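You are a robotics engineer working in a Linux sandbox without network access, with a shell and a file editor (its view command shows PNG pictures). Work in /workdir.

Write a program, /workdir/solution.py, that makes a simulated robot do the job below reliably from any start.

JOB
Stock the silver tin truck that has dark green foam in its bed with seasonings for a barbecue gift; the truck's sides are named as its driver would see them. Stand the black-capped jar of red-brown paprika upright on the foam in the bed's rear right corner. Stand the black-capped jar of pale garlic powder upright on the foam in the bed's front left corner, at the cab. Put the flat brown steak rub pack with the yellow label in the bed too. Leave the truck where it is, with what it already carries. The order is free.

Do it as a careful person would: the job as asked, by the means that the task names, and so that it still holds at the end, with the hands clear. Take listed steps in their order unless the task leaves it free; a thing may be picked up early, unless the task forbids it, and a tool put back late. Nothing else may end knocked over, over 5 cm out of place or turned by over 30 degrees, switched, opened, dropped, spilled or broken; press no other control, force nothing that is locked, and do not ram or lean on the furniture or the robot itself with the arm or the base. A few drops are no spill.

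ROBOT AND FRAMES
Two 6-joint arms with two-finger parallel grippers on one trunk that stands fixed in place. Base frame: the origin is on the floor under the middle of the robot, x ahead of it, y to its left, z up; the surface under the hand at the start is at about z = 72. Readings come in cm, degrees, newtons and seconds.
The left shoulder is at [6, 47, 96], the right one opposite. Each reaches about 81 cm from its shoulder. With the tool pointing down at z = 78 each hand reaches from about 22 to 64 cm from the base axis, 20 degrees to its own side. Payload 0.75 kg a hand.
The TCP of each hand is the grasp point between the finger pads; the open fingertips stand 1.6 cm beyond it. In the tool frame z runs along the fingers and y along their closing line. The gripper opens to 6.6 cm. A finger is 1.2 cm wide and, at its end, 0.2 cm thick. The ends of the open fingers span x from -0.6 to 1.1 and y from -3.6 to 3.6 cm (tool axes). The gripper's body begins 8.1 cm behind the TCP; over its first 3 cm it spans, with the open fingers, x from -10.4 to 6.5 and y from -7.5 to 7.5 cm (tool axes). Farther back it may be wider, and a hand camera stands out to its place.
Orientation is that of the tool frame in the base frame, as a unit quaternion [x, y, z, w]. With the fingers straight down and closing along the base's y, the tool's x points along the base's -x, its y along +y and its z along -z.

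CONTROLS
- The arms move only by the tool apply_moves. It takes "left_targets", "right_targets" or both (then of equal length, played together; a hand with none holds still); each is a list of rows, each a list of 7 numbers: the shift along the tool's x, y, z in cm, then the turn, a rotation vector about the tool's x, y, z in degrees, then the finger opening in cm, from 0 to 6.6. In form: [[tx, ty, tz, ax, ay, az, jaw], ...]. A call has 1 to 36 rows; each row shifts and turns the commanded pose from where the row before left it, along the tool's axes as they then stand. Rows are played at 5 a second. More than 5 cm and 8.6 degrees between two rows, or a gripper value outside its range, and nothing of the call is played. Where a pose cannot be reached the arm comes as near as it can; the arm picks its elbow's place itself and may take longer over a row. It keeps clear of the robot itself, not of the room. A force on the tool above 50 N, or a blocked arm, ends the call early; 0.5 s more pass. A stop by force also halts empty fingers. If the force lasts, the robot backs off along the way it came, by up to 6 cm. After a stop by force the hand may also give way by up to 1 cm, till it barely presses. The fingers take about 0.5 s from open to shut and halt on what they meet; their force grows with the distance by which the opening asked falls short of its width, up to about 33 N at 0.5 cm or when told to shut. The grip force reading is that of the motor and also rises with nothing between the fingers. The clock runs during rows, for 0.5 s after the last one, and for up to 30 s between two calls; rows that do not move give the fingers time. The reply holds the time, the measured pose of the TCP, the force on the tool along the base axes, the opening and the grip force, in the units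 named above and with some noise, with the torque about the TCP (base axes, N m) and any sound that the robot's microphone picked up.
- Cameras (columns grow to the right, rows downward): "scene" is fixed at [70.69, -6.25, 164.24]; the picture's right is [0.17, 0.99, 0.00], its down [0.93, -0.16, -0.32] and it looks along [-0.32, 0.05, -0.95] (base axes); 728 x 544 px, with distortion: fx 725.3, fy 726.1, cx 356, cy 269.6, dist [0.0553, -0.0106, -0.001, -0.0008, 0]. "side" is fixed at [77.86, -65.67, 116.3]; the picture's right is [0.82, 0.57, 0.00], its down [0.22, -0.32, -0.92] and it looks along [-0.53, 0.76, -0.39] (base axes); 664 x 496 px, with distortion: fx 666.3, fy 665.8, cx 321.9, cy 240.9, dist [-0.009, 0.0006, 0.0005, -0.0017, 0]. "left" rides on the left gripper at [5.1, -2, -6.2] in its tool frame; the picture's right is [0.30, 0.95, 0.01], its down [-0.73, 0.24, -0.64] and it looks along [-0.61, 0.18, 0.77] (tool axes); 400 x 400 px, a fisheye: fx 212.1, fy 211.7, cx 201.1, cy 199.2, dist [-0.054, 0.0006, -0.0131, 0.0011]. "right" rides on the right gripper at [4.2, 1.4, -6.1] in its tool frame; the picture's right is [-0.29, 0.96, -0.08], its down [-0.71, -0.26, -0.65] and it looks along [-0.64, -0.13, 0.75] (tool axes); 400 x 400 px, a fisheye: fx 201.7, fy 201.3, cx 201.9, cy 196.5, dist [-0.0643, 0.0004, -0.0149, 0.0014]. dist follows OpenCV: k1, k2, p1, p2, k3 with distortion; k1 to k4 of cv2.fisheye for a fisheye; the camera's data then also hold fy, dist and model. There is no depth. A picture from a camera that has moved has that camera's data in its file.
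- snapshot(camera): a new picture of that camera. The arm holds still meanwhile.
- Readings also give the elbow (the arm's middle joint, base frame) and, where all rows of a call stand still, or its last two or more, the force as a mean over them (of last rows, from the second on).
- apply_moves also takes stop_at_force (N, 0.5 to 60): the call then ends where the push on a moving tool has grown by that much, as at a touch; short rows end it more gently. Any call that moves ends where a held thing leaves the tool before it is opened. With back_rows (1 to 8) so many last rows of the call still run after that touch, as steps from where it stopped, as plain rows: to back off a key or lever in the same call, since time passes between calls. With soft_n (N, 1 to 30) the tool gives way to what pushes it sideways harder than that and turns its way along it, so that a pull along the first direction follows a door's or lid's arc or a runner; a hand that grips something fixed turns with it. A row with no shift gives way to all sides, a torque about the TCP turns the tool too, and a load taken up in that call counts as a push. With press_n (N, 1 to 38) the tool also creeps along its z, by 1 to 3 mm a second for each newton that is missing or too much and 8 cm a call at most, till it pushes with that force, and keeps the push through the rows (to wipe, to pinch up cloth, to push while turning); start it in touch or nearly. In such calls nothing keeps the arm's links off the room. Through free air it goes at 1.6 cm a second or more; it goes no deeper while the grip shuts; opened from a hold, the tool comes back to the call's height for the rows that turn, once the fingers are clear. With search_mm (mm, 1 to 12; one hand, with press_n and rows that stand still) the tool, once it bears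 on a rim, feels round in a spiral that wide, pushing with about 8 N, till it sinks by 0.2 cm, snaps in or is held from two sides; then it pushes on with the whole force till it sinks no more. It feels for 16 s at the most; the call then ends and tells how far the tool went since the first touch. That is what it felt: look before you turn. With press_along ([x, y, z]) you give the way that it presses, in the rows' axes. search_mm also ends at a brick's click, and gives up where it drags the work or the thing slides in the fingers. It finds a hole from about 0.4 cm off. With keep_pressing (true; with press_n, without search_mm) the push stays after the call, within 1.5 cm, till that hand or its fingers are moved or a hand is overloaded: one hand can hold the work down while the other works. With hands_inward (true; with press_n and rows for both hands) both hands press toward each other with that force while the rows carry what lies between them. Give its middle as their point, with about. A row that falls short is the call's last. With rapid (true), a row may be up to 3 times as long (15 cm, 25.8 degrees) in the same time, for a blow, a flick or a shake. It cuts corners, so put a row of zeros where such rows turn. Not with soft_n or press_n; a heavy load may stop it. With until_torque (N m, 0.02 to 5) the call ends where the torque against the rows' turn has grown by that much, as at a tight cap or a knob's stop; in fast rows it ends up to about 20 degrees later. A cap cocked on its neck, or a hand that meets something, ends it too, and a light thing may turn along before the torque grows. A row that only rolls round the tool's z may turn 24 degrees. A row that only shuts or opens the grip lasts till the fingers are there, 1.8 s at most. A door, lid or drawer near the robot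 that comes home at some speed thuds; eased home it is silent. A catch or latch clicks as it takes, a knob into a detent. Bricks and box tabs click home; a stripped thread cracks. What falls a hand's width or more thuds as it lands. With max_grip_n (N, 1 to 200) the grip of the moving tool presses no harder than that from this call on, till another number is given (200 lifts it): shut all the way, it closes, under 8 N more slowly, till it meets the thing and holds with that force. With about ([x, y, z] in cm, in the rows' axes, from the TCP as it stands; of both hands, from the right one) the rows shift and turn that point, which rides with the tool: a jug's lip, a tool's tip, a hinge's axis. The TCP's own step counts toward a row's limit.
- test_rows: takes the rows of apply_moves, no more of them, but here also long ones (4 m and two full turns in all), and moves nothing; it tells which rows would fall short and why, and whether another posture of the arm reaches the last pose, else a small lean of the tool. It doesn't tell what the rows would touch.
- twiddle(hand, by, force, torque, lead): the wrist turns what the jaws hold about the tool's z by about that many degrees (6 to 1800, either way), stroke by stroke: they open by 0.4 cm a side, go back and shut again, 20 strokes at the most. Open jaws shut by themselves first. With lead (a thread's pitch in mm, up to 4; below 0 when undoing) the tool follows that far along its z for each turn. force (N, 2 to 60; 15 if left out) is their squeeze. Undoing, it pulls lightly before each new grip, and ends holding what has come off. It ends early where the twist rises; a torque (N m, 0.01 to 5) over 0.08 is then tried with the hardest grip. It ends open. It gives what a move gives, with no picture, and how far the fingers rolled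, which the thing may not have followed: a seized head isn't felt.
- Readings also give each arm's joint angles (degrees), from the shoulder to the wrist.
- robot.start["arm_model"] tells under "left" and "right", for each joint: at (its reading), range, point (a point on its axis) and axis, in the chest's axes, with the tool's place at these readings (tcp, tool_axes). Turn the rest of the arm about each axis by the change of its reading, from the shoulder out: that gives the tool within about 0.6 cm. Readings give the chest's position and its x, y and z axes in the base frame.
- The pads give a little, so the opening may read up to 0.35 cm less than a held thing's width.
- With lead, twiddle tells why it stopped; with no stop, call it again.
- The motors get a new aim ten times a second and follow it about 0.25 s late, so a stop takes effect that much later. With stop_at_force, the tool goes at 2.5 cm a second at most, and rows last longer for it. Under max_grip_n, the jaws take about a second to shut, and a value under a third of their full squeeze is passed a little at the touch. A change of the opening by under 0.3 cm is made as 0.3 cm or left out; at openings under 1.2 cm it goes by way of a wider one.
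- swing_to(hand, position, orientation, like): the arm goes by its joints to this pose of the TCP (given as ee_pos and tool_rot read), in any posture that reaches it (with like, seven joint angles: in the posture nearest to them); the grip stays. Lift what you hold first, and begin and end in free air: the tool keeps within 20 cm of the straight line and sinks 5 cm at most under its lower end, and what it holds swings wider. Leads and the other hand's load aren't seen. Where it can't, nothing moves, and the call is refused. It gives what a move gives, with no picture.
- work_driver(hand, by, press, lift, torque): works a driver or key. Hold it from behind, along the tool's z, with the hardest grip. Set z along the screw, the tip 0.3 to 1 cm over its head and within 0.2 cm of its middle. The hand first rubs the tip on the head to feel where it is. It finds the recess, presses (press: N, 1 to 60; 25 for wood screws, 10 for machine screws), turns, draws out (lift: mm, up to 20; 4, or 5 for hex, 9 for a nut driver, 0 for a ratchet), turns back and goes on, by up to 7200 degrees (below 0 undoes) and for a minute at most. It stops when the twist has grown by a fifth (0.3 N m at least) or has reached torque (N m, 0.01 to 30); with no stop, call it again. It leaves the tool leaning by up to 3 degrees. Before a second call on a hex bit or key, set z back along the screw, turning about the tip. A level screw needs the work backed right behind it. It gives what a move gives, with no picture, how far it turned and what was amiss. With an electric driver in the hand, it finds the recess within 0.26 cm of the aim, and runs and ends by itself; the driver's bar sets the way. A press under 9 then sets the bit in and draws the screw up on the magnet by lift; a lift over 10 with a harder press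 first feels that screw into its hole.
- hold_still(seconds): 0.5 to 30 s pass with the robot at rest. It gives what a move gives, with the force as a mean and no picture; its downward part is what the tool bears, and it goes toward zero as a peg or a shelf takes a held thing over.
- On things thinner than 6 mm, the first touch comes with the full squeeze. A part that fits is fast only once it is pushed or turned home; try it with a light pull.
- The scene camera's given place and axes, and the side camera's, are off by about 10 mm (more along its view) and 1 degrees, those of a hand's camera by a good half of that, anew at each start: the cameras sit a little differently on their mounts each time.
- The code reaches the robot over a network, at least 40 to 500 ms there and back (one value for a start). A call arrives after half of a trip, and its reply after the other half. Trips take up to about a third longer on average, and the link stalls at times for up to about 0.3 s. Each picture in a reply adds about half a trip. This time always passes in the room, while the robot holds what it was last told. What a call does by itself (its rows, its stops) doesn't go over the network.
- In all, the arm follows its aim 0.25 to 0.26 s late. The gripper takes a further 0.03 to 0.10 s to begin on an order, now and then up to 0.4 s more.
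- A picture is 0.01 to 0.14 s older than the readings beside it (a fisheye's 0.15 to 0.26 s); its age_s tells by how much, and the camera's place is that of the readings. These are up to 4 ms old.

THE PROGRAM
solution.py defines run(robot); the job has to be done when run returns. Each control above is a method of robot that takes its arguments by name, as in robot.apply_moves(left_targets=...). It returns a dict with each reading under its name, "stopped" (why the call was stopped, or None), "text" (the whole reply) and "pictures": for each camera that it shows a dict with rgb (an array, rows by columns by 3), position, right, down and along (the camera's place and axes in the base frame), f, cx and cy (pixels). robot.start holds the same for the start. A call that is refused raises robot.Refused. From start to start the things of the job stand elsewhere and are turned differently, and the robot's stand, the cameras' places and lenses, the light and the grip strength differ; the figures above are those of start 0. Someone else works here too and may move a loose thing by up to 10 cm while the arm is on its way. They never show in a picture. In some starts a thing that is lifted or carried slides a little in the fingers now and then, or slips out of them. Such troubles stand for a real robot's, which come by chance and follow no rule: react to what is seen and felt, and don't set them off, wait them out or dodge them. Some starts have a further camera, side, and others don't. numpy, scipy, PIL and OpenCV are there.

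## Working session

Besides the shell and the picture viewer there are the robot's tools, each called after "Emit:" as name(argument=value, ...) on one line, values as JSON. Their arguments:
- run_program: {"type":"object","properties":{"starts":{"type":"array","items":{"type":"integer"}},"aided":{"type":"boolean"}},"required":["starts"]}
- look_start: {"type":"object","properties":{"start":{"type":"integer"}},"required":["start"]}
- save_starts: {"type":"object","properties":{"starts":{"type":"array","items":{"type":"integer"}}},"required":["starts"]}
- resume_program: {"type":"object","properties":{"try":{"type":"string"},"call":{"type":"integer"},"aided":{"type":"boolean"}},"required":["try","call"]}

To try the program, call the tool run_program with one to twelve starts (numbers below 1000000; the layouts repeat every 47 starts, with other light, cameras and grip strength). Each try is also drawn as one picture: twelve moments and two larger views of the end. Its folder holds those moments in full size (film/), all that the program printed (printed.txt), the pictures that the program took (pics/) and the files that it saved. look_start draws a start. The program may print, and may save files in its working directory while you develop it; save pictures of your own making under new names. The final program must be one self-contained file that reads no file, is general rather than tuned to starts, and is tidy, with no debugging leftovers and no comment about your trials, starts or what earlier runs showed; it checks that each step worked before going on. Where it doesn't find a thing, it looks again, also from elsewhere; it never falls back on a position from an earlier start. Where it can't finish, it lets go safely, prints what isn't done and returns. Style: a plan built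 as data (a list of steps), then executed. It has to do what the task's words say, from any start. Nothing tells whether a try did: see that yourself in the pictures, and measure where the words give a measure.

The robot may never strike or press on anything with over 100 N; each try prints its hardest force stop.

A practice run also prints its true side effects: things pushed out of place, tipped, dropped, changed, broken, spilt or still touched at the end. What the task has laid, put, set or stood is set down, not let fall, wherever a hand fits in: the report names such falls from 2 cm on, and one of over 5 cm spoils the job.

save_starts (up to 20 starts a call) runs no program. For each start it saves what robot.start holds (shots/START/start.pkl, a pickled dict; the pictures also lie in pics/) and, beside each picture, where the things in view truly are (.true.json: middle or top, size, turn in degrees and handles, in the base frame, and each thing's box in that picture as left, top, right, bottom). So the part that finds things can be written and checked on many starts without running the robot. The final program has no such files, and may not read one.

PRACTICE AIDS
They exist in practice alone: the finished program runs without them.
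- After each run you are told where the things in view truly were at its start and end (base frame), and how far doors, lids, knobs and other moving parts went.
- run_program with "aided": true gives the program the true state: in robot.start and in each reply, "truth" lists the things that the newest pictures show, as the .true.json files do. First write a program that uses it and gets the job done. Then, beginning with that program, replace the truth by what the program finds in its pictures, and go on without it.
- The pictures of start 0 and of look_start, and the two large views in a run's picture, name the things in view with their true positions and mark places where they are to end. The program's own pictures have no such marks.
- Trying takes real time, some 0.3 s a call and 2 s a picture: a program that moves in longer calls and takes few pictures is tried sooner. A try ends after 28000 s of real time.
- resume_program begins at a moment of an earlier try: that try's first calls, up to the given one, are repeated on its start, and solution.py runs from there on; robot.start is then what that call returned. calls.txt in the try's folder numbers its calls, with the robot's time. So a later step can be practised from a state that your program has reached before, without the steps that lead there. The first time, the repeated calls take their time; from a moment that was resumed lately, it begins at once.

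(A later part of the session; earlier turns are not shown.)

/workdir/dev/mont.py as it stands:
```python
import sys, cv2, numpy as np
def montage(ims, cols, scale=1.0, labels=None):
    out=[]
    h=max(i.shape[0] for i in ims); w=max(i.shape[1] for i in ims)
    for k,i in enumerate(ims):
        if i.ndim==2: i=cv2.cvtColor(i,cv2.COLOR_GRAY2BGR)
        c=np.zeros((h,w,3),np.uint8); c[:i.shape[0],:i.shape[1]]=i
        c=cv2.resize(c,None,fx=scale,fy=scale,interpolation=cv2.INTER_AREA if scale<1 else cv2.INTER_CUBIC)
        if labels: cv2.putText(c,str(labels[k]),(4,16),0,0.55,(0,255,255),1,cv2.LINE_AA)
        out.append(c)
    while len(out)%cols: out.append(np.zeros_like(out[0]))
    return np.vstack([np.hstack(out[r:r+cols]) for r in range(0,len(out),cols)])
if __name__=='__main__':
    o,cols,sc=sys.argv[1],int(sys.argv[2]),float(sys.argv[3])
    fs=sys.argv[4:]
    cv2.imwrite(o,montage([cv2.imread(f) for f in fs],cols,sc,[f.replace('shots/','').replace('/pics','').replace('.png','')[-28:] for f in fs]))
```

Emit:
run_program(starts=[3,5,8], aided=true)

```text
start 3: the program ran to its end; ended at 158 s after 171 calls; force stops 0; side effects: none; picture: runs/004_start3/film.png
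truly, at the start (base frame, cm): paprika jar middle [46.2, -22.9, 76.6], turned -74.0 degrees; truck bed's rear right corner top [45.4, 9.2, 76.5], turned -88.0 degrees; garlic jar middle [39.1, 19.1, 76.7], turned -137.0 degrees; truck bed's front left corner top [51.0, -1.7, 76.3], turned -88.0 degrees; steak rub pack middle [34.7, -17.1, 76.6], turned 21.0 degrees; gift truck bed top [48.1, 4.0, 76.8], turned -88.0 degrees; jar cap middle [39.1, 19.1, 80.7], turned -137.0 degrees; gift truck rear right wheel middle [41.2, 8.2, 74.7], turned to 0.0 degrees (shut 0.0, open 360.0); lemon candy bar middle [51.6, 6.9, 79.3], turned 25.0 degrees; cocoa candy bar middle [51.7, 5.1, 79.3], turned 25.0 degrees; floral foam block middle [48.1, 4.0, 75.3], turned -88.0 degrees; jar cap middle [46.2, -22.9, 80.5], turned -74.0 degrees; paper shred tuft middle [52.1, 9.8, 77.3]; paper shred tuft middle [53.6, 1.2, 78.9]; gift truck front right wheel middle [42.0, -11.1, 74.7], turned to 0.0 degrees (shut 0.0, open 360.0); gift truck rear left wheel middle [54.6, 8.7, 74.7], turned to 0.0 degrees (shut 0.0, open 360.0)
truly, at the end (base frame, cm): paprika jar middle [46.2, -22.9, 76.6], turned -74.0 degrees; truck bed's rear right corner top [45.4, 9.2, 76.5], turned -88.0 degrees; garlic jar middle [39.1, 19.1, 76.7], turned -137.0 degrees; truck bed's front left corner top [51.0, -1.7, 76.3], turned -88.0 degrees; steak rub pack middle [34.7, -17.1, 76.6], turned 21.0 degrees; gift truck bed top [48.1, 4.0, 76.8], turned -88.0 degrees; jar cap middle [46.2, -22.9, 80.5], turned -74.0 degrees; jar cap middle [39.1, 19.1, 80.7], turned -137.0 degrees; wooden heart middle [46.3, -47.5, 72.5], turned -74.0 degrees; mint candy bar middle [50.4, -38.6, 72.8], turned -86.0 degrees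; stick-on gift bow middle [51.4, 42.6, 73.2], turned -91.0 degrees; box lid middle [55.8, 59.5, 81.3], turned -72.0 degrees; paper shred tuft middle [53.7, -30.1, 73.1]; hot glue stick middle [62.8, -45.3, 77.7], turned 144.0 degrees; gift box middle [55.8, 59.5, 76.7], turned -72.0 degrees; hot glue stick middle [63.2, -47.6, 77.7], turned -126.0 degrees
truly, parts that move: gift truck rear right wheel turns from 0 (shut) to 360 (open) degrees: 0 at the start, 0 to 0 on the way, 0 at the end; gift truck front right wheel turns from 0 (shut) to 360 (open) degrees: 0 at the start, 0 to 0 on the way, 0 at the end; gift truck rear left wheel turns from 0 (shut) to 360 (open) degrees: 0 at the start, 0 to 0 on the way, 0 at the end
.17  0.15 -1.82] q [  50.7   38.5   67.     0.1   41.4 -160. ] dq [ 0.24  2.06 -0.92  0.13  0.8   0.02] F [16.7, 21.7, -1.4] 6.57 
r [46.2  1.7 99.8] e [-0.22  0.03 -2.51] q [  50.6   35.8   59.4    0.1   52.1 -160.1] dq [ 0.14  1.82  0.73  0.13 -0.2  -0.07] F [-1.6, -3.5, -9.8] 6.57 
r [50.   6.3 93.8] e [0.11 0.21 0.88] q [  50.5   41.1   65.4   -0.1   18.4 -160.1] dq [ 0.04 -0.19 -1.5  -0.03  1.63 -0.12] F [3.7, 4.7, 5.3] 6.57 
r [46.2  1.7 92.8] e [-0.03  0.2  -2.06] q [ 50.7  38.8  67.1  -0.2  40.9 -90.4] dq [ 0.24  2.35 -0.79 -0.12  0.24 -0.42] F [10.5, 15.1, -4.2] 6.57 
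r [40.5 -5.3 92.8] e [-0.1   0.02  0.18] q [50.6 40.9 52.6 -0.2 86.6 -0.6] dq [ 0.15 -0.17 -0.02 -0.2   0.25 -0.55] F [-16.9, -19.7, -4.3] 6.57 
r [ 46.2 -22.9  92.6] e [ 0.01  0.48 -1.18] q [31.3 27.1 79.5  0.2 75.1  0.1] dq [ 0.36  2.26 -1.43  0.2   0.82  0.15] F [19.8, 12.4, 0.1] 6.57 
r [ 46.2 -22.9  85.6] e [0.08 0.48 0.67] q [31.3 29.5 86.1  0.2 64.   0. ] dq [ 0.36 -0.32 -0.82  0.2   0.69  0.05] F [4.2, 3.9, 5.5] 6.57 
r [ 43.6 -24.4  86.6] e [-0.07  0.01 -0.8 ] q [ 30.9  12.8 120.6   0.6  18.   -0.4] dq [-0.03  1.3  -0.53  0.59  0.59 -0.33] F [13.3, 7.9, -4.2] 6.57 
r [ 45.3 -23.4  84.6] e [-0.38 -0.21  0.2 ] q [ 30.9  16.3 118.2   0.6  15.8  -0.5] dq [-0.03 -0.78  0.75  0.59  0.28 -0.43] F [-11.5, -5.4, 4.1] 6.57 
r [ 46.2 -22.9  92.6] e [-0.19 -0.08  0.04] q [30.8 24.1 82.   0.3 73.4 -0.4] dq [-0.14 -0.74  1.07  0.3  -0.88 -0.35] F [-16.1, -10.8, -2.4] 6.57 
r [ 34.7 -17.1  92.6] e [ 0.2  -0.07 -0.92] q [45.8 16.5 95.9  0.1 68.9 -0.4] dq [-0.37  1.55 -0.41  0.1   0.12 -0.35] F [13.7, 13.3, 0.6] 6.57 
r [ 34.7 -17.1  85.6] e [0.34 0.24 0.64] q [ 46.   20.5 101.3   0.2  57.4  -0.4] dq [-0.17 -0.43 -0.73  0.2   0.32 -0.35] F [3.7, 2.5, 5.5] 6.57 
r [ 32.6 -19.3  86.6] e [ 0.02  0.02 -0.51] q [ 46.1   4.5 132.2   1.   14.5  -1.1] dq [-0.06  1.05 -0.68  0.98  0.78 -1.03] F [10.0, 10.8, -4.9] 6.57 
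r [ 34.  -17.8  84.6] e [-0.48 -0.29  0.17] q [ 46.3   8.6 130.5   0.8  11.3  -0.7] dq [ 0.14 -0.96  0.88  0.78  0.44 -0.62] F [-8.8, -10.3, 4.7] 6.57 
r [ 34.7 -17.1  92.6] e [-0.18 -0.13  0.21] q [46.3 14.  97.3 -0.1 68.1  0.2] dq [ 0.13 -0.95  0.99 -0.1  -0.68  0.25] F [-11.1, -12.4, -2.4] 6.57 
r [44.9  0.1 91.8] e [-0.27 -0.34 -0.06] q [50.5 32.5 76.5 -0.1 36.9  0.2] dq [ 0.05 -0.46  0.45 -0.1   0.86  0.25] F [-11.9, -16.1, -0.3] 6.57 
r [ 32. -42. 104.] e [ 0.11  0.44 -0.31] q [ 11.  -17.3 112.6   1.   84.7  10.5] dq [ 0.13  0.34  0.32  0.99 -0.71 -0.33] F [12.1, 3.5, 3.5] 6.57

start 5: the program ran to its end; ended at 185 s after 171 calls; force stops 0; side effects: none; picture: runs/004_start5/film.png
truly, at the start (base frame, cm): paprika jar middle [43.0, -26.0, 76.0], turned -160.0 degrees; truck bed's rear right corner top [50.7, 5.3, 75.6], turned -92.0 degrees; garlic jar middle [38.6, 17.2, 75.8], turned -105.0 degrees; truck bed's front left corner top [55.2, -5.7, 75.4], turned -92.0 degrees; steak rub pack middle [38.6, -19.0, 75.9], turned 56.0 degrees; gift truck bed top [52.8, 0.1, 75.9], turned -92.0 degrees; jar cap middle [43.0, -26.0, 80.1], turned -160.0 degrees; jar cap middle [38.6, 17.2, 79.7], turned -105.0 degrees; gift truck front right wheel middle [45.7, -14.1, 73.9], turned to 0.0 degrees (shut 0.0, open 360.0); tin gift truck middle [52.6, -5.1, 77.6], turned -92.0 degrees; gift truck rear right wheel middle [46.5, 4.6, 73.9], turned to 0.0 degrees (shut 0.0, open 360.0); paper shred tuft middle [56.2, -2.7, 76.5]; lemon candy bar middle [56.5, 2.5, 78.4], turned 18.0 degrees; cocoa candy bar middle [56.4, 0.8, 78.4], turned 18.0 degrees; floral foam block middle [52.8, 0.1, 74.5], turned -92.0 degrees; paper shred tuft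 middle [57.2, 5.5, 76.4]
truly, at the end (base frame, cm): paprika jar middle [43.0, -26.0, 76.0], turned -160.0 degrees; truck bed's rear right corner top [50.7, 5.3, 75.6], turned -92.0 degrees; garlic jar middle [38.6, 17.2, 75.8], turned -105.0 degrees; truck bed's front left corner top [55.2, -5.7, 75.4], turned -92.0 degrees; steak rub pack middle [38.6, -19.0, 75.9], turned 56.0 degrees; gift truck bed top [52.8, 0.1, 75.9], turned -92.0 degrees; jar cap middle [43.0, -26.0, 80.1], turned -160.0 degrees; jar cap middle [38.6, 17.2, 79.7], turned -105.0 degrees; wooden heart middle [46.1, -49.5, 71.7], turned -114.0 degrees; stick-on gift bow middle [51.3, 41.5, 72.4], turned -96.0 degrees; mint candy bar middle [50.2, -39.2, 72.0], turned -61.0 degrees; box lid middle [59.0, 54.1, 80.3], turned -46.0 degrees; paper shred tuft middle [55.3, -31.2, 72.4]; gift box middle [59.0, 54.1, 75.9], turned -46.0 degrees; wooden heart middle [55.6, -52.4, 71.7], turned -57.0 degrees; cherry candy bar middle [60.9, -40.7, 72.0], turned -67.0 degrees
truly, parts that move: gift truck front right wheel turns from 0 (shut) to 360 (open) degrees: 0 at the start, 0 to 0 on the way, 0 at the end; gift truck rear right wheel turns from 0 (shut) to 360 (open) degrees: 0 at the start, 0 to 0 on the way, 0 at the end; gift truck rear left wheel turns from 0 (shut) to 360 (open) degrees: 0 at the start, 0 to 0 on the way, 0 at the end
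-15.5, -2.1] 6.6 
r [50.7 -2.  91.9] e [-0.27 -0.07 -1.96] q [  45.4   39.4   67.5   -0.4   40.3 -159.6] dq [ 0.21  1.88 -0.27 -0.37  0.63  0.41] F [7.2, 8.6, -4.0] 6.6 
r [50.7 -2.  98.9] e [-0.15  0.08 -2.4 ] q [  45.4   36.9   59.    -0.2   51.5 -159.8] dq [ 0.21  2.13 -0.05 -0.17  0.35  0.22] F [0.0, -0.1, -8.0] 6.6 
r [54.9  2.2 92.9] e [-0.19  0.    0.86] q [  45.3   41.6   66.5   -0.4   16.8 -159.8] dq [ 0.11 -0.9   0.04 -0.32  0.8   0.16] F [3.2, 0.8, 4.7] 6.6 
r [50.7 -2.  91.9] e [-0.21  0.05 -1.98] q [ 45.4  39.4  67.5  -0.1  39.8 -90.3] dq [ 0.2   1.86 -0.24 -0.01  0.07 -0.33] F [10.4, 9.7, -5.2] 6.6 
r [44.3 -8.4 91.9] e [-0.06  0.02  0.27] q [45.3 41.4 53.3 -0.1 84.9 -0.4] dq [ 0.11 -0.61  0.65 -0.1  -0.49 -0.36] F [-4.1, -4.3, 0.2] 6.6 
r [ 43. -26.  92.] e [-0.05  0.36 -0.75] q [30.  18.7 93.3  0.1 69.1  0.1] dq [ 0.42  1.41 -0.72  0.1   0.36  0.14] F [14.8, 8.3, 0.4] 6.6 
r [ 43. -26.  85.] e [0.17 0.37 0.82] q [29.8 22.5 98.9  0.1 57.7  0. ] dq [ 0.22 -0.77 -0.59  0.1   0.41  0.04] F [3.0, 1.5, 5.2] 6.6 
r [ 40.4 -27.5  86. ] e [-0.16  0.03 -0.43] q [ 29.6   6.8 130.4   1.1  14.1  -1. ] dq [ 0.02  0.78 -0.48  1.11  0.95 -0.97] F [10.9, 7.9, -5.2] 6.6 
r [ 42.1 -26.5  84. ] e [-0.3  -0.07  0.36] q [ 29.6  11.1 127.8   1.1  11.4  -1. ] dq [ 0.02 -0.91  0.35  1.11  0.81 -0.97] F [-9.0, -6.0, 3.3] 6.6 
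r [ 43. -26.  92.] e [-0.31 -0.03  0.34] q [29.6 16.1 95.1  0.3 68.1 -0.2] dq [ 0.02 -1.19  1.08  0.3  -0.64 -0.16] F [-12.7, -6.0, -2.3] 6.6 
r [ 38.6 -19.   91.9] e [-0.1  -0.02  0.37] q [40.7 17.5 93.1  0.  69.1  0.3] dq [ 0.04 -0.62  0.14  0.    0.13  0.34] F [-11.9, -11.2, -3.0] 6.6 
r [ 38.6 -19.   84.9] e [0.09 0.19 0.83] q [40.8 23.1 98.1  0.  58.  -0.1] dq [ 0.14 -0.95 -0.3   0.    0.4  -0.06] F [1.7, 2.5, 5.1] 6.6 
r [ 36.3 -21.   85.9] e [-0.13  0.04 -0.38] q [ 40.8   7.6 129.3   0.1  14.5  -0.3] dq [ 0.14  0.79 -0.72  0.11  1.27 -0.27] F [9.9, 8.3, -4.7] 6.6 
r [ 37.8 -19.7  83.9] e [-0.33 -0.18  0.51] q [ 40.8  11.5 127.   -0.6  11.8   0.5] dq [ 0.14 -1.25  0.46 -0.59  1.04  0.53] F [-7.7, -8.3, 3.6] 6.6 
r [ 38.6 -19.   91.9] e [-0.36 -0.16  0.25] q [40.7 16.9 94.3  0.1 68.2  0.1] dq [ 0.04 -1.22  1.34  0.1  -0.77  0.14] F [-9.4, -9.1, -2.2] 6.6 
r [49.3 -3.4 90.9] e [-0.25 -0.33  0.18] q [45.1 33.4 76.4 -0.2 35.8  0.3] dq [-0.09 -0.7   0.54 -0.2   0.71  0.34] F [-11.7, -13.0, 0.9] 6.6 
r [ 32. -42. 104.] e [-0.1   0.24 -0.2 ] q [ 10.8 -17.7 112.6   0.8  85.2  10.4] dq [-0.09 -0.06  0.33  0.79 -0.22 -0.44] F [12.6, 3.6, 2.4] 6.6

start 8: the program ran to its end; ended at 231 s after 171 calls; force stops 0; side effects: none; picture: runs/004_start8/film.png
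truly, at the start (base frame, cm): paprika jar middle [47.1, -23.1, 76.9], turned 77.0 degrees; truck bed's rear right corner top [43.5, 12.4, 77.0], turned -85.0 degrees; garlic jar middle [41.4, 23.5, 77.2], turned -25.0 degrees; truck bed's front left corner top [49.8, 1.7, 76.8], turned -85.0 degrees; steak rub pack middle [22.2, -16.9, 77.3], turned -63.0 degrees; gift truck bed top [46.5, 7.3, 77.3], turned -85.0 degrees; jar cap middle [47.1, -23.1, 80.7], turned 77.0 degrees; jar cap middle [41.4, 23.5, 81.2], turned -25.0 degrees; gift truck front right wheel middle [41.2, -8.3, 75.2], turned to 0.0 degrees (shut 0.0, open 360.0); tin gift truck middle [47.0, 1.9, 79.1], turned -85.0 degrees; gift truck rear right wheel middle [39.4, 11.1, 75.2], turned to 0.0 degrees (shut 0.0, open 360.0); lemon candy bar middle [49.9, 10.4, 79.9], turned 6.0 degrees; cocoa candy bar middle [50.1, 8.6, 79.9], turned 18.0 degrees; gift truck front left wheel middle [54.6, -7.0, 75.2], turned to 0.0 degrees (shut 0.0, open 360.0); paper shred tuft middle [50.2, 13.4, 77.8]; paper shred tuft middle [48.6, -32.7, 73.6]
truly, at the end (base frame, cm): paprika jar middle [47.1, -23.1, 76.9], turned 77.0 degrees; truck bed's rear right corner top [43.5, 12.4, 77.0], turned -85.0 degrees; garlic jar middle [41.4, 23.5, 77.2], turned -25.0 degrees; truck bed's front left corner top [49.8, 1.7, 76.8], turned -85.0 degrees; steak rub pack middle [22.2, -16.9, 77.3], turned -63.0 degrees; gift truck bed top [46.5, 7.3, 77.3], turned -85.0 degrees; jar cap middle [41.4, 23.5, 81.2], turned -25.0 degrees; mint candy bar middle [43.9, -39.9, 73.2], turned -98.0 degrees; wooden heart middle [40.2, -50.1, 72.9], turned -110.0 degrees; jar cap middle [47.1, -23.1, 80.7], turned 77.0 degrees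; paper shred tuft middle [48.6, -32.7, 73.6]; wooden heart middle [47.0, -51.3, 72.9], turned -103.0 degrees; hot glue stick middle [53.7, -56.8, 78.2], turned 164.0 degrees; stick-on gift bow middle [52.5, 49.4, 73.7], turned -104.0 degrees; hot glue stick middle [55.8, -55.6, 78.2], turned 74.0 degrees; cherry candy bar middle [53.8, -43.9, 73.2], turned -127.0 degrees
truly, parts that move: gift truck front right wheel turns from 0 (shut) to 360 (open) degrees: 0 at the start, 0 to 0 on the way, 0 at the end; gift truck rear right wheel turns from 0 (shut) to 360 (open) degrees: 0 at the start, 0 to 0 on the way, 0 at the end; gift truck front left wheel turns from 0 (shut) to 360 (open) degrees: 0 at the start, 0 to 0 on the way, 0 at the end; gift truck rear left wheel turns from 0 (shut) to 360 (open) degrees: 0 at the start, 0 to 0 on the way, 0 at the end
] q [  53.5   41.6   60.9   -0.5   44.6 -159.6] dq [ 0.2   1.76  0.06 -0.47  0.31  0.41] F [8.3, 11.6, -2.8] 6.58 
r [ 44.7   4.9 100.3] e [-0.09 -0.12 -2.58] q [  53.4   39.9   51.5   -0.3   55.9 -159.9] dq [ 0.1   1.55  1.43 -0.27 -0.65  0.12] F [-1.4, 0.2, -7.5] 6.58 
r [48.3  9.7 94.3] e [-0.19  0.04  0.34] q [  53.4   44.2   59.7    0.2   21.1 -160.5] dq [ 0.1  -0.39 -0.06  0.27  0.48 -0.53] F [-4.6, -7.8, 4.3] 6.58 
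r [44.7  4.9 93.3] e [-0.24 -0.02 -2.41] q [ 53.6  42.2  60.4  -0.7  44.8 -90.1] dq [ 0.3   2.34 -0.38 -0.62  0.44 -0.12] F [-1.4, 0.5, -8.7] 6.58 
r [39.3 -2.3 93.3] e [-0.09  0.07  0.28] q [53.5 45.8 42.5 -0.2 91.5 -0.4] dq [ 0.22 -0.36  0.16 -0.2  -0.06 -0.35] F [-17.3, -22.1, -5.2] 6.58 
r [ 47.1 -23.1  92.9] e [-0.08  0.05 -1.06] q [30.1 27.4 78.2  0.3 75.8 -0.4] dq [-0.08  1.4  -0.24  0.3   0.18 -0.35] F [16.3, 10.8, 0.0] 6.58 
r [ 47.1 -23.1  85.9] e [-0.01  0.12  0.81] q [30.2 29.9 84.5  0.3 65.1 -0.1] dq [ 0.02 -0.84 -0.15  0.3   0.43 -0.05] F [2.8, 1.1, 4.8] 6.58 
r [ 44.5 -24.6  86.9] e [-0.02  0.06 -0.72] q [ 30.2  13.3 118.8   0.5  19.3  -0.1] dq [ 0.02  1.24 -0.63  0.49  0.74 -0.04] F [11.7, 4.9, -4.6] 6.58 
r [ 46.2 -23.6  84.9] e [-0.31 -0.09  0.33] q [ 30.3  16.7 116.3   0.1  17.    0.1] dq [ 0.12 -0.88  0.56  0.09  0.27  0.16] F [-9.6, -5.5, 3.3] 6.58 
r [ 47.1 -23.1  92.9] e [-0.15  0.1   0.18] q [30.3 25.3 79.2  0.3 74.8 -0.1] dq [ 0.12 -0.7   0.76  0.3  -0.82 -0.05] F [-13.8, -7.9, -1.5] 6.58 
r [ 22.2 -16.9  93.3] e [ 0.09  0.02 -0.45] q [ 61.7   2.8 112.6  -0.2  65.4   0.3] dq [-0.01  0.94 -0.18 -0.2  -0.01  0.35] F [7.2, 12.0, -0.2] 6.58 
r [ 22.2 -16.9  86.3] e [0.01 0.27 0.59] q [ 62.    8.  118.9  -0.1  52.2   0.4] dq [ 0.29 -0.9  -0.11 -0.1   0.06  0.45] F [0.9, 3.1, 5.1] 6.58 
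r [ 20.8 -19.5  87.3] e [ 0.05  0.01 -0.2 ] q [ 61.9  -9.1 146.3  -1.5  13.7   1.7] dq [ 0.2   0.7  -0.55 -1.53  0.69  1.79] F [6.1, 10.2, -3.9] 6.58 
r [ 21.7 -17.8  85.3] e [-0.13 -0.24  0.14] q [ 62.   -3.  144.7  -3.1   8.4   3.3] dq [ 0.3  -0.59  0.4  -3.14  0.23  3.4 ] F [-3.7, -9.0, 3.8] 6.58 
r [ 22.2 -16.9  93.3] e [-0.17 -0.32  0.1 ] q [ 61.9   0.7 114.1  -0.4  64.4   0.6] dq [ 0.19 -1.16  1.32 -0.4  -1.01  0.65] F [-5.3, -10.8, -2.4] 6.58 
r [43.5  3.3 92.3] e [-0.62 -0.21  0.21] q [53.7 34.9 71.  -0.5 39.7  0.6] dq [ 0.42 -0.99  1.15 -0.5   0.39  0.65] F [-10.4, -14.5, -0.1] 6.58 
r [ 32. -42. 104.] e [ 0.07  0.17 -0.38] q [ 10.7 -16.9 112.3   0.7  85.4  10.6] dq [-0.18  0.74  0.04  0.69 -0.04 -0.22] F [3.9, 2.3, -4.7] 6.58
```

```bash
cd /workdir; sed -n '27,88p' runs/004_start3/printed.txt | cut -c1-175 | sed 's/q \[[^]]*\] dq/dq/' | awk 'NR<=21 || NR%2==0'; cat > dev/lg.py <<'E'
import pickle,sys,cv2,numpy as np
sys.path.insert(0,'/workdir/dev')
from mont import montage
def snaps(run,tag=None):
    L=pickle.load(open(f'/workdir/runs/{run}/log.pkl','rb'))
    return [dict(pic=e['r']['pictures'][e['cam']],cam=e['cam'],tag=e['tag'],last=e['last'],truth=e['r'].get('truth'),i=i) for i,e in enumerate(L) if e['kind']=='snap' and (tag is None or e['tag'] in tag)]
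def bgr(p,g=1): return (255*(p['rgb'][...,::-1]/255.)**g).astype(np.uint8)
E
python3 - <<'E'
import sys; sys.path.insert(0,'dev')
from lg import *
S=snaps('004_start3',['truck'])
print(len(S))
k=[0,2,4,5,6,7,8,9,13,14,17,20]
cv2.imwrite('view/m1.png',montage([bgr(S[i]['pic'],.7) for i in k],4,1.2,[f"{i}{S[i]['cam']}" for i in k]))
E
```

```text
l [44.6  7.6 91.8] e [-0.    0.16  0.69] dq [-0.11 -0.83  0.    0.09  0.58  0.24] F [1.3, 0.2, 5.5] 6.57 
l [44.6  7.6 92.1] e [-0.04  0.14  0.29] dq [-0.11 -0.54  0.28 -0.01 -0.08  0.34] F [-4.7, 5.0, 0.7] 6.57 
l [44.6  7.6 92.5] e [-0.12  0.25 -0.12] dq [-0.11 -0.25  0.46 -0.    0.15  0.34] F [-9.7, 11.3, -2.7] 6.57 
l [44.6  7.6 92.8] e [-0.18  0.3  -0.48] dq [-0.11  0.03  0.64 -0.    0.08  0.34] F [-7.9, 9.1, -4.8] 6.57 
l [44.6  7.6 93.2] e [-0.14  0.28 -0.66] dq [-0.11  0.3   0.54 -0.    0.02  0.24] F [-7.5, 8.7, -5.1] 6.57 
l [44.6  7.6 93.5] e [-0.2   0.31 -1.05] dq [-0.11  0.57  0.64 -0.    0.04  0.24] F [-5.0, 5.6, -6.3] 6.57 
l [44.6  7.6 93.9] e [-0.25  0.26 -1.22] dq [-0.01  0.83  0.65 -0.1   0.07  0.44] F [-4.3, 5.5, -7.2] 6.57 
l [44.6  7.6 93.5] e [-0.22  0.23 -0.83] dq [-0.01  0.57  0.24 -0.1   0.54  0.44] F [4.9, -3.4, -1.5] 6.57 
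l [44.6  7.6 93.2] e [-0.08  0.11 -0.36] dq [-0.01  0.3  -0.06 -0.1   0.42  0.44] F [4.6, -4.3, 0.8] 6.57 
l [44.6  7.6 92.8] e [-0.02  0.01  0.01] dq [-0.01  0.03 -0.26 -0.2   0.48  0.54] F [8.2, -6.5, 2.7] 6.57 
l [44.6  7.6 92.5] e [ 0.02 -0.04  0.39] dq [-0.01 -0.25 -0.44 -0.2   0.75  0.54] F [5.5, -4.4, 4.6] 6.57 
l [44.6  7.6 92.1] e [-0.   -0.03  0.63] dq [-0.01 -0.54 -0.42 -0.21  0.72  0.44] F [3.9, -5.1, 4.4] 6.57 
l [44.6  7.6 91.8] e [ 0.05 -0.03  0.85] dq [-0.01 -0.73 -0.3  -0.21  0.48  0.44] F [3.0, -3.2, 6.1] 6.57 
l [44.6  7.6 91.4] e [ 0.04 -0.05  0.95] dq [-0.01 -0.83 -0.46 -0.21  0.74  0.44] F [2.2, -3.1, 6.2] 6.57 
l [44.6  7.6 91.1] e [ 0.06 -0.05  0.92] dq [-0.01 -0.83 -0.42 -0.21  0.7   0.44] F [2.5, -4.2, 6.0] 6.57 
l [44.6  7.6 90.8] e [ 0.08 -0.09  0.88] dq [-0.01 -0.74 -0.46 -0.21  0.56  0.44] F [2.9, -3.4, 6.6] 6.57 
l [44.6  7.6 90.4] e [ 0.11 -0.09  0.83] dq [-0.01 -0.65 -0.51 -0.21  0.51  0.44] F [2.8, -4.0, 6.6] 6.57 
l [44.6  7.6 90.8] e [ 0.06 -0.06  0.4 ] dq [-0.01 -0.34 -0.16 -0.21  0.06  0.44] F [2.5, -2.9, 2.0] 6.57 
l [44.6  7.6 91.1] e [-0.06  0.03 -0.05] dq [-0.01 -0.03  0.08 -0.11 -0.    0.44] F [2.1, -2.7, -0.1] 6.57 
l [44.6  7.6 91.4] e [-0.17  0.08 -0.49] dq [-0.01  0.27  0.34  0.19 -0.06  0.14] F [-0.4, -1.0, -2.7] 6.57 
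l [44.6  7.6 91.8] e [-0.32  0.2  -0.92] dq [-0.01  0.57  0.6   0.29  0.08  0.04] F [-4.5, 3.0, -6.1] 6.57 
l [44.8  7.3 91.8] e [-0.27  0.18 -0.4 ] dq [-0.01 -0.02  0.57  0.29  0.01  0.04] F [-9.7, 7.6, -4.3] 6.57 
l [45.3  6.8 91.8] e [-0.25  0.16  0.35] dq [-0.01 -0.82  0.74  0.29 -0.06  0.04] F [-12.8, 13.1, -1.7] 6.57 
l [45.8  6.3 91.8] e [-0.32  0.21  0.4 ] dq [-0.01 -1.03  0.95  0.3  -0.06  0.14] F [-12.8, 13.4, -1.6] 6.57 
l [45.8  6.3 91.8] e [-0.03 -0.08  0.37] dq [-0.01 -0.23 -0.15  0.29  0.24  0.14] F [-0.2, -0.5, 1.8] 6.57 
l [45.3  6.8 91.8] e [-0.04 -0.05 -0.7 ] dq [-0.01  0.98 -0.46  0.3   0.54  0.24] F [11.8, -12.6, 0.1] 6.57 
l [44.8  7.3 91.8] e [-0.03 -0.05 -1.06] dq [-0.01  1.38 -0.53  0.2   0.51  0.34] F [14.9, -14.0, -1.7] 6.57 
l [44.4  7.8 91.8] e [-0.12 -0.   -1.13] dq [ 0.09  1.26 -0.25  0.1   0.35  0.44] F [13.6, -13.5, -1.7] 6.57 
l [43.9  8.3 91.8] e [-0.03 -0.1  -1.09] dq [ 0.09  1.43 -0.44  0.09  0.27  0.34] F [11.9, -13.8, -3.2] 6.57 
l [43.9  8.3 91.8] e [-0.32  0.17 -1.09] dq [ 0.09  0.73  0.66  0.1  -0.13  0.54] F [-4.4, 5.8, -6.7] 6.57 
l [44.4  7.8 91.8] e [-0.31  0.13 -0.08] dq [ 0.09 -0.44  0.75  0.09 -0.05  0.44] F [-10.1, 10.8, -3.1] 6.57 
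l [44.9  7.8 91.8] e [-0.41  0.01  0.41] dq [ 0.35 -0.93  0.71 -0.05  0.08  0.5 ] F [-10.6, 9.3, -0.6] 6.57 
l [45.4  8.3 91.8] e [-0.37  0.03  0.44] dq [ 0.26 -0.95  0.64  0.05  0.05  0.41] F [-10.8, 9.8, -0.7] 6.57 
l [45.9  8.8 91.8] e [-0.35  0.    0.3 ] dq [ 0.18 -0.79  0.6   0.16 -0.01  0.32] F [-12.5, 10.5, -0.2] 6.57 
l [45.9  8.8 91.8] e [-0.14  0.16  0.33] dq [-0.12 -0.69  0.5   0.36 -0.01  0.12] F [-5.8, 7.2, 0.7] 6.57 
l [45.4  8.3 91.8] e [-0.03  0.24  0.33] dq [-0.24 -0.65  0.44  0.55  0.05 -0.29] F [-7.0, 8.2, 0.2] 6.57 
l [44.9  7.8 91.8] e [-0.03  0.24  0.33] dq [-0.25 -0.63  0.41  0.55  0.08 -0.2 ] F [-8.3, 9.8, -1.4] 6.57 
l [44.4  7.3 91.8] e [-0.04  0.23  0.32] dq [-0.17 -0.63  0.41  0.44  0.08 -0.11] F [-8.5, 10.4, 0.9] 6.57 
l [43.9  6.8 91.8] e [-0.06  0.21  0.31] dq [-0.19 -0.65  0.44  0.44  0.15 -0.03] F [-7.1, 9.5, -0.2] 6.57 
l [43.9  6.8 91.8] e [-0.35 -0.06  0.3 ] dq [ 0.31 -0.65  0.44 -0.16  0.15  0.67] F [-6.3, 4.7, 2.6] 6.57 
l [44.4  7.3 91.8] e [-0.3  -0.03  0.28] dq [ 0.33 -0.63  0.41 -0.06  0.08  0.59] F [-3.7, 2.6, 1.4] 6.57 
l [44.6  7.6 91.8] e [-0.31 -0.02  0.32] dq [ 0.19 -0.63  0.4  -0.01  0.08  0.44] F [-3.2, 1.1, 1.7] 6.57 
26
```

View /workdir/view/m1.png

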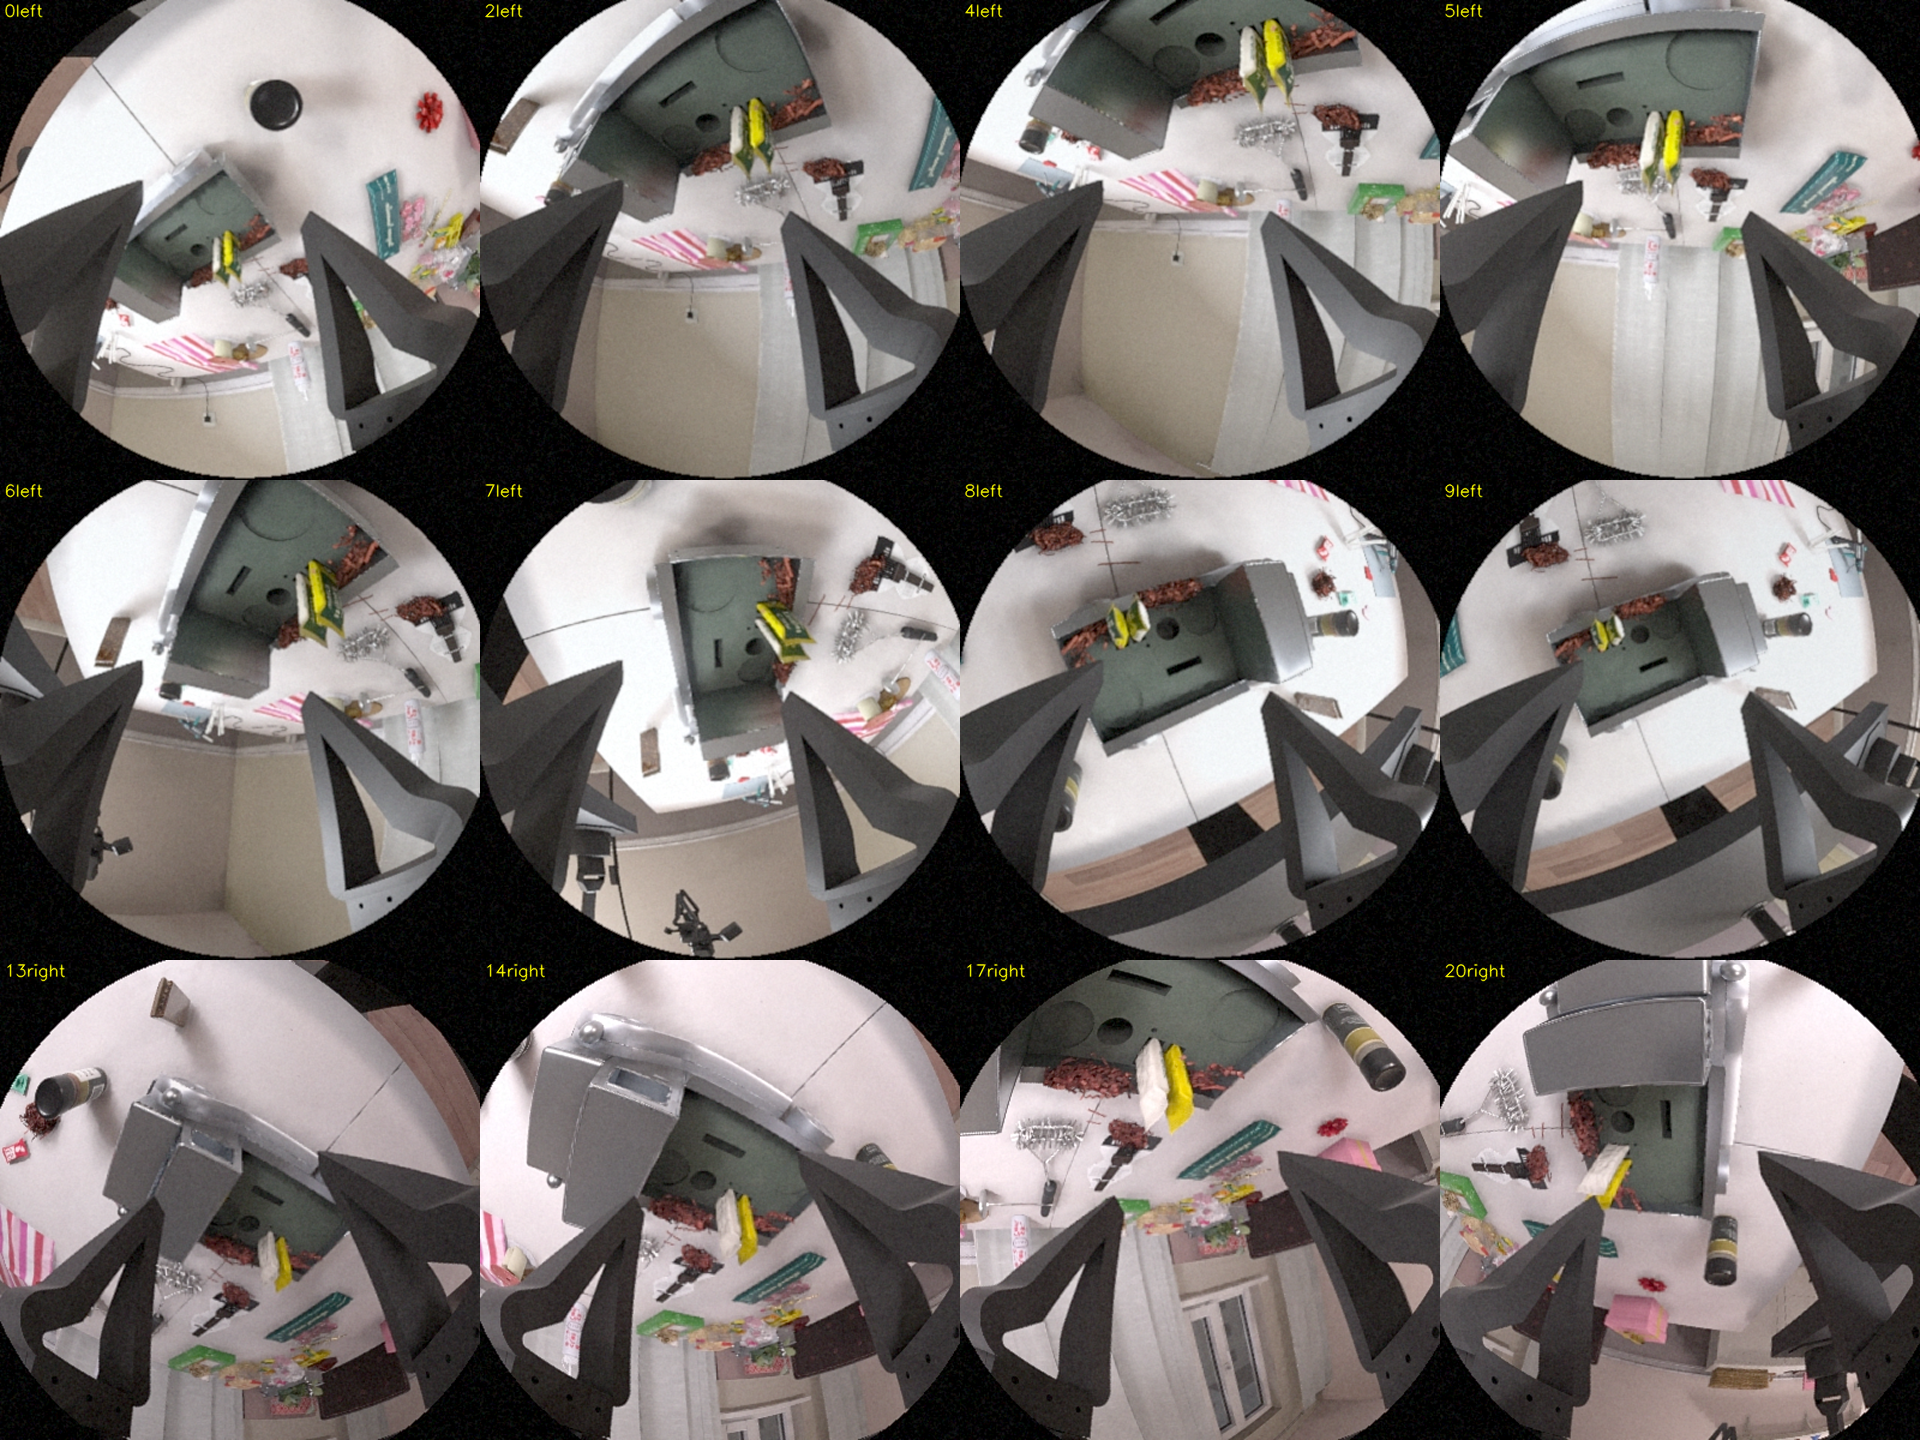

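```bash
cd /workdir; cat > dev/cam.py <<'E'
import numpy as np, cv2
from scipy.spatial.transform import Rotation as Ro
def rot(v): return cv2.Rodrigues(np.asarray(v,float))[0]
def about(axis,deg): return Ro.from_euler(axis,deg,degrees=True).as_matrix()
class Cam:
    def __init__(s,p):
        s.rgb=p['rgb']; s.p=np.array(p['position'],float); s.R=Ro.from_matrix(np.column_stack([p['right'],p['down'],p['along']])).as_matrix()
        s.f=np.array([p['f'],p['fy']]); s.c=np.array([p['cx'],p['cy']]); s.d=np.array(p['dist']); s.fish=p['model']=='fisheye'
    def lens(s,X):
        if s.fish:
            r=np.hypot(X[...,0],X[...,1])+1e-9; t=np.arctan2(r,X[...,2]); u=np.minimum(t,1.3)**2; k=s.d
            return X[...,:2]*(t*(1+u*(k[0]+u*(k[1]+u*(k[2]+u*k[3]))))/r)[...,None]*s.f+s.c
        x=X[...,0]/X[...,2];y=X[...,1]/X[...,2];r=x*x+y*y;k1,k2,p1,p2,k3=s.d;g=1+r*(k1+r*(k2+r*k3))
        return np.stack([x*g+2*p1*x*y+p2*(r+2*x*x),y*g+p1*(r+2*y*y)+2*p2*x*y],-1)*s.f+s.c
    def proj(s,X): return s.lens((np.asarray(X,float)-s.p)@s.R)
    def dirs(s,uv):
        uv=np.asarray(uv,float); K=np.array([[s.f[0],0,s.c[0]],[0,s.f[1],s.c[1]],[0,0,1]])
        n=(cv2.fisheye.undistortPoints if s.fish else cv2.undistortPoints)(uv.reshape(-1,1,2),K,s.d).reshape(uv.shape)
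        d=np.concatenate([n,np.ones(n.shape[:-1]+(1,))],-1); return d/np.linalg.norm(d,axis=-1,keepdims=True)
    def at(s,uv,z):
        d=s.dirs(uv)@s.R.T; return s.p+d*((z-s.p[2])/d[...,2])[...,None]
def zoom(img,box,k,g=.7,grid=20):
    x0,y0,x1,y1=box; o=cv2.resize((255*(img[y0:y1,x0:x1,::-1]/255.)**g).astype(np.uint8),None,fx=k,fy=k,interpolation=cv2.INTER_CUBIC)
    if grid:
        for x in range((x0//grid+1)*grid,x1,grid):
            cv2.putText(o,str(x),(int((x-x0+.5)*k)-12,12),0,.4,(255,0,0),1)
            for y in range((y0//grid+1)*grid,y1,grid): cv2.circle(o,(int((x-x0+.5)*k),int((y-y0+.5)*k)),1,(255,120,0),-1)
        for y in range((y0//grid+1)*grid,y1,grid): cv2.putText(o,str(y),(0,int((y-y0+.5)*k)+4),0,.4,(255,0,0),1)
    return o
E
python3 - <<'E'
import sys; sys.path.insert(0,'dev')
from lg import *; from cam import *
S=snaps('004_start8',['truck']); C=snaps('004_start8',['clear']);S3=snaps('004_start3',['truck'])
d=pickle.load(open('shots/4/start.pkl','rb'))
a=zoom(C[1]['pic']['rgb'],(170,280,490,490),3)
b=zoom(d['pictures']['side']['rgb'],(70,240,310,420),3.5)
cv2.imwrite('view/m1.png',montage([a,b,zoom(S[7]['pic']['rgb'],(60,20,380,240),3),zoom(S[21]['pic']['rgb'],(40,0,360,240),3)],2))
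d=pickle.load(open('shots/0/start.pkl','rb')); c=Cam(d['pictures']['scene'])
np.set_printoptions(precision=2,suppress=True)
P={'RR':(1068,315,0),'FL':(617,537,0),'hole':(765,520,0),'pin':(866,477,0),'s1':(673,337,0),'s2':(829,331,0),'s3':(830,363,0),'s4':(673,368,0),'railRf':(521,200,1.5),'railRr':(1175,184,1.5),'railRfo':(521,153,1.8),'railRro':(1175,131,1.8),'railLf':(521,638,1.5),'railLr':(1205,620,1.5),'railLfo':(521,688,1.8),'railLro':(1210,668,1.8),'cab1':(500,148,6.9),'cab2':(503,615,6.9),'cab3':(288,622,6.9),'cab4':(298,150,6.9),'h1':(92,203,3.8),'h2':(75,640,3.8)}
W={k:c.at([(v[0]+.5)/5-.5+200,(v[1]+.5)/5-.5+300],76.6+v[2]) for k,v in P.items()}
u=W['railRf']-W['railRr']+W['railLf']-W['railLr']; a=np.degrees(np.arctan2(u[1],u[0])); print(a); R=about('z',a)
o=(W['RR']+W['FL'])/2-R@[.275,.12,0]
for k in W: print(k,R.T@(W[k]-o),end='; ')
E
```

```text
-98.11512969555847
RR [-5.26 -2.42  0.  ]; FL [5.81 2.66 0.  ]; hole [2.26 2.35 0.  ]; pin [-0.2   1.39  0.  ]; s1 [ 4.4  -2.13  0.  ]; s2 [ 0.59 -2.18  0.  ]; s3 [ 0.59 -1.39  0.  ]; s4 [ 4.41 -1.37  0.  ]; railRf [ 8.   -5.28  1.5 ]; railRr [-7.9  -5.27  1.5 ]; railRfo [ 7.98 -6.37  1.8 ]; railRro [-7.95 -6.52  1.8 ]; railLf [8.01 5.15 1.5 ]; railLr [-7.96  5.14  1.5 ]; railLfo [7.99 6.31 1.8 ]; railLro [-7.97  6.27  1.8 ]; cab1 [ 8.11 -5.22  6.9 ]; cab2 [8.04 5.28 6.9 ]; cab3 [12.73  5.3   6.9 ]; cab4 [12.72 -5.29  6.9 ]; h1 [17.94 -4.93  3.8 ]; h2 [17.94  5.17  3.8 ]; 
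```

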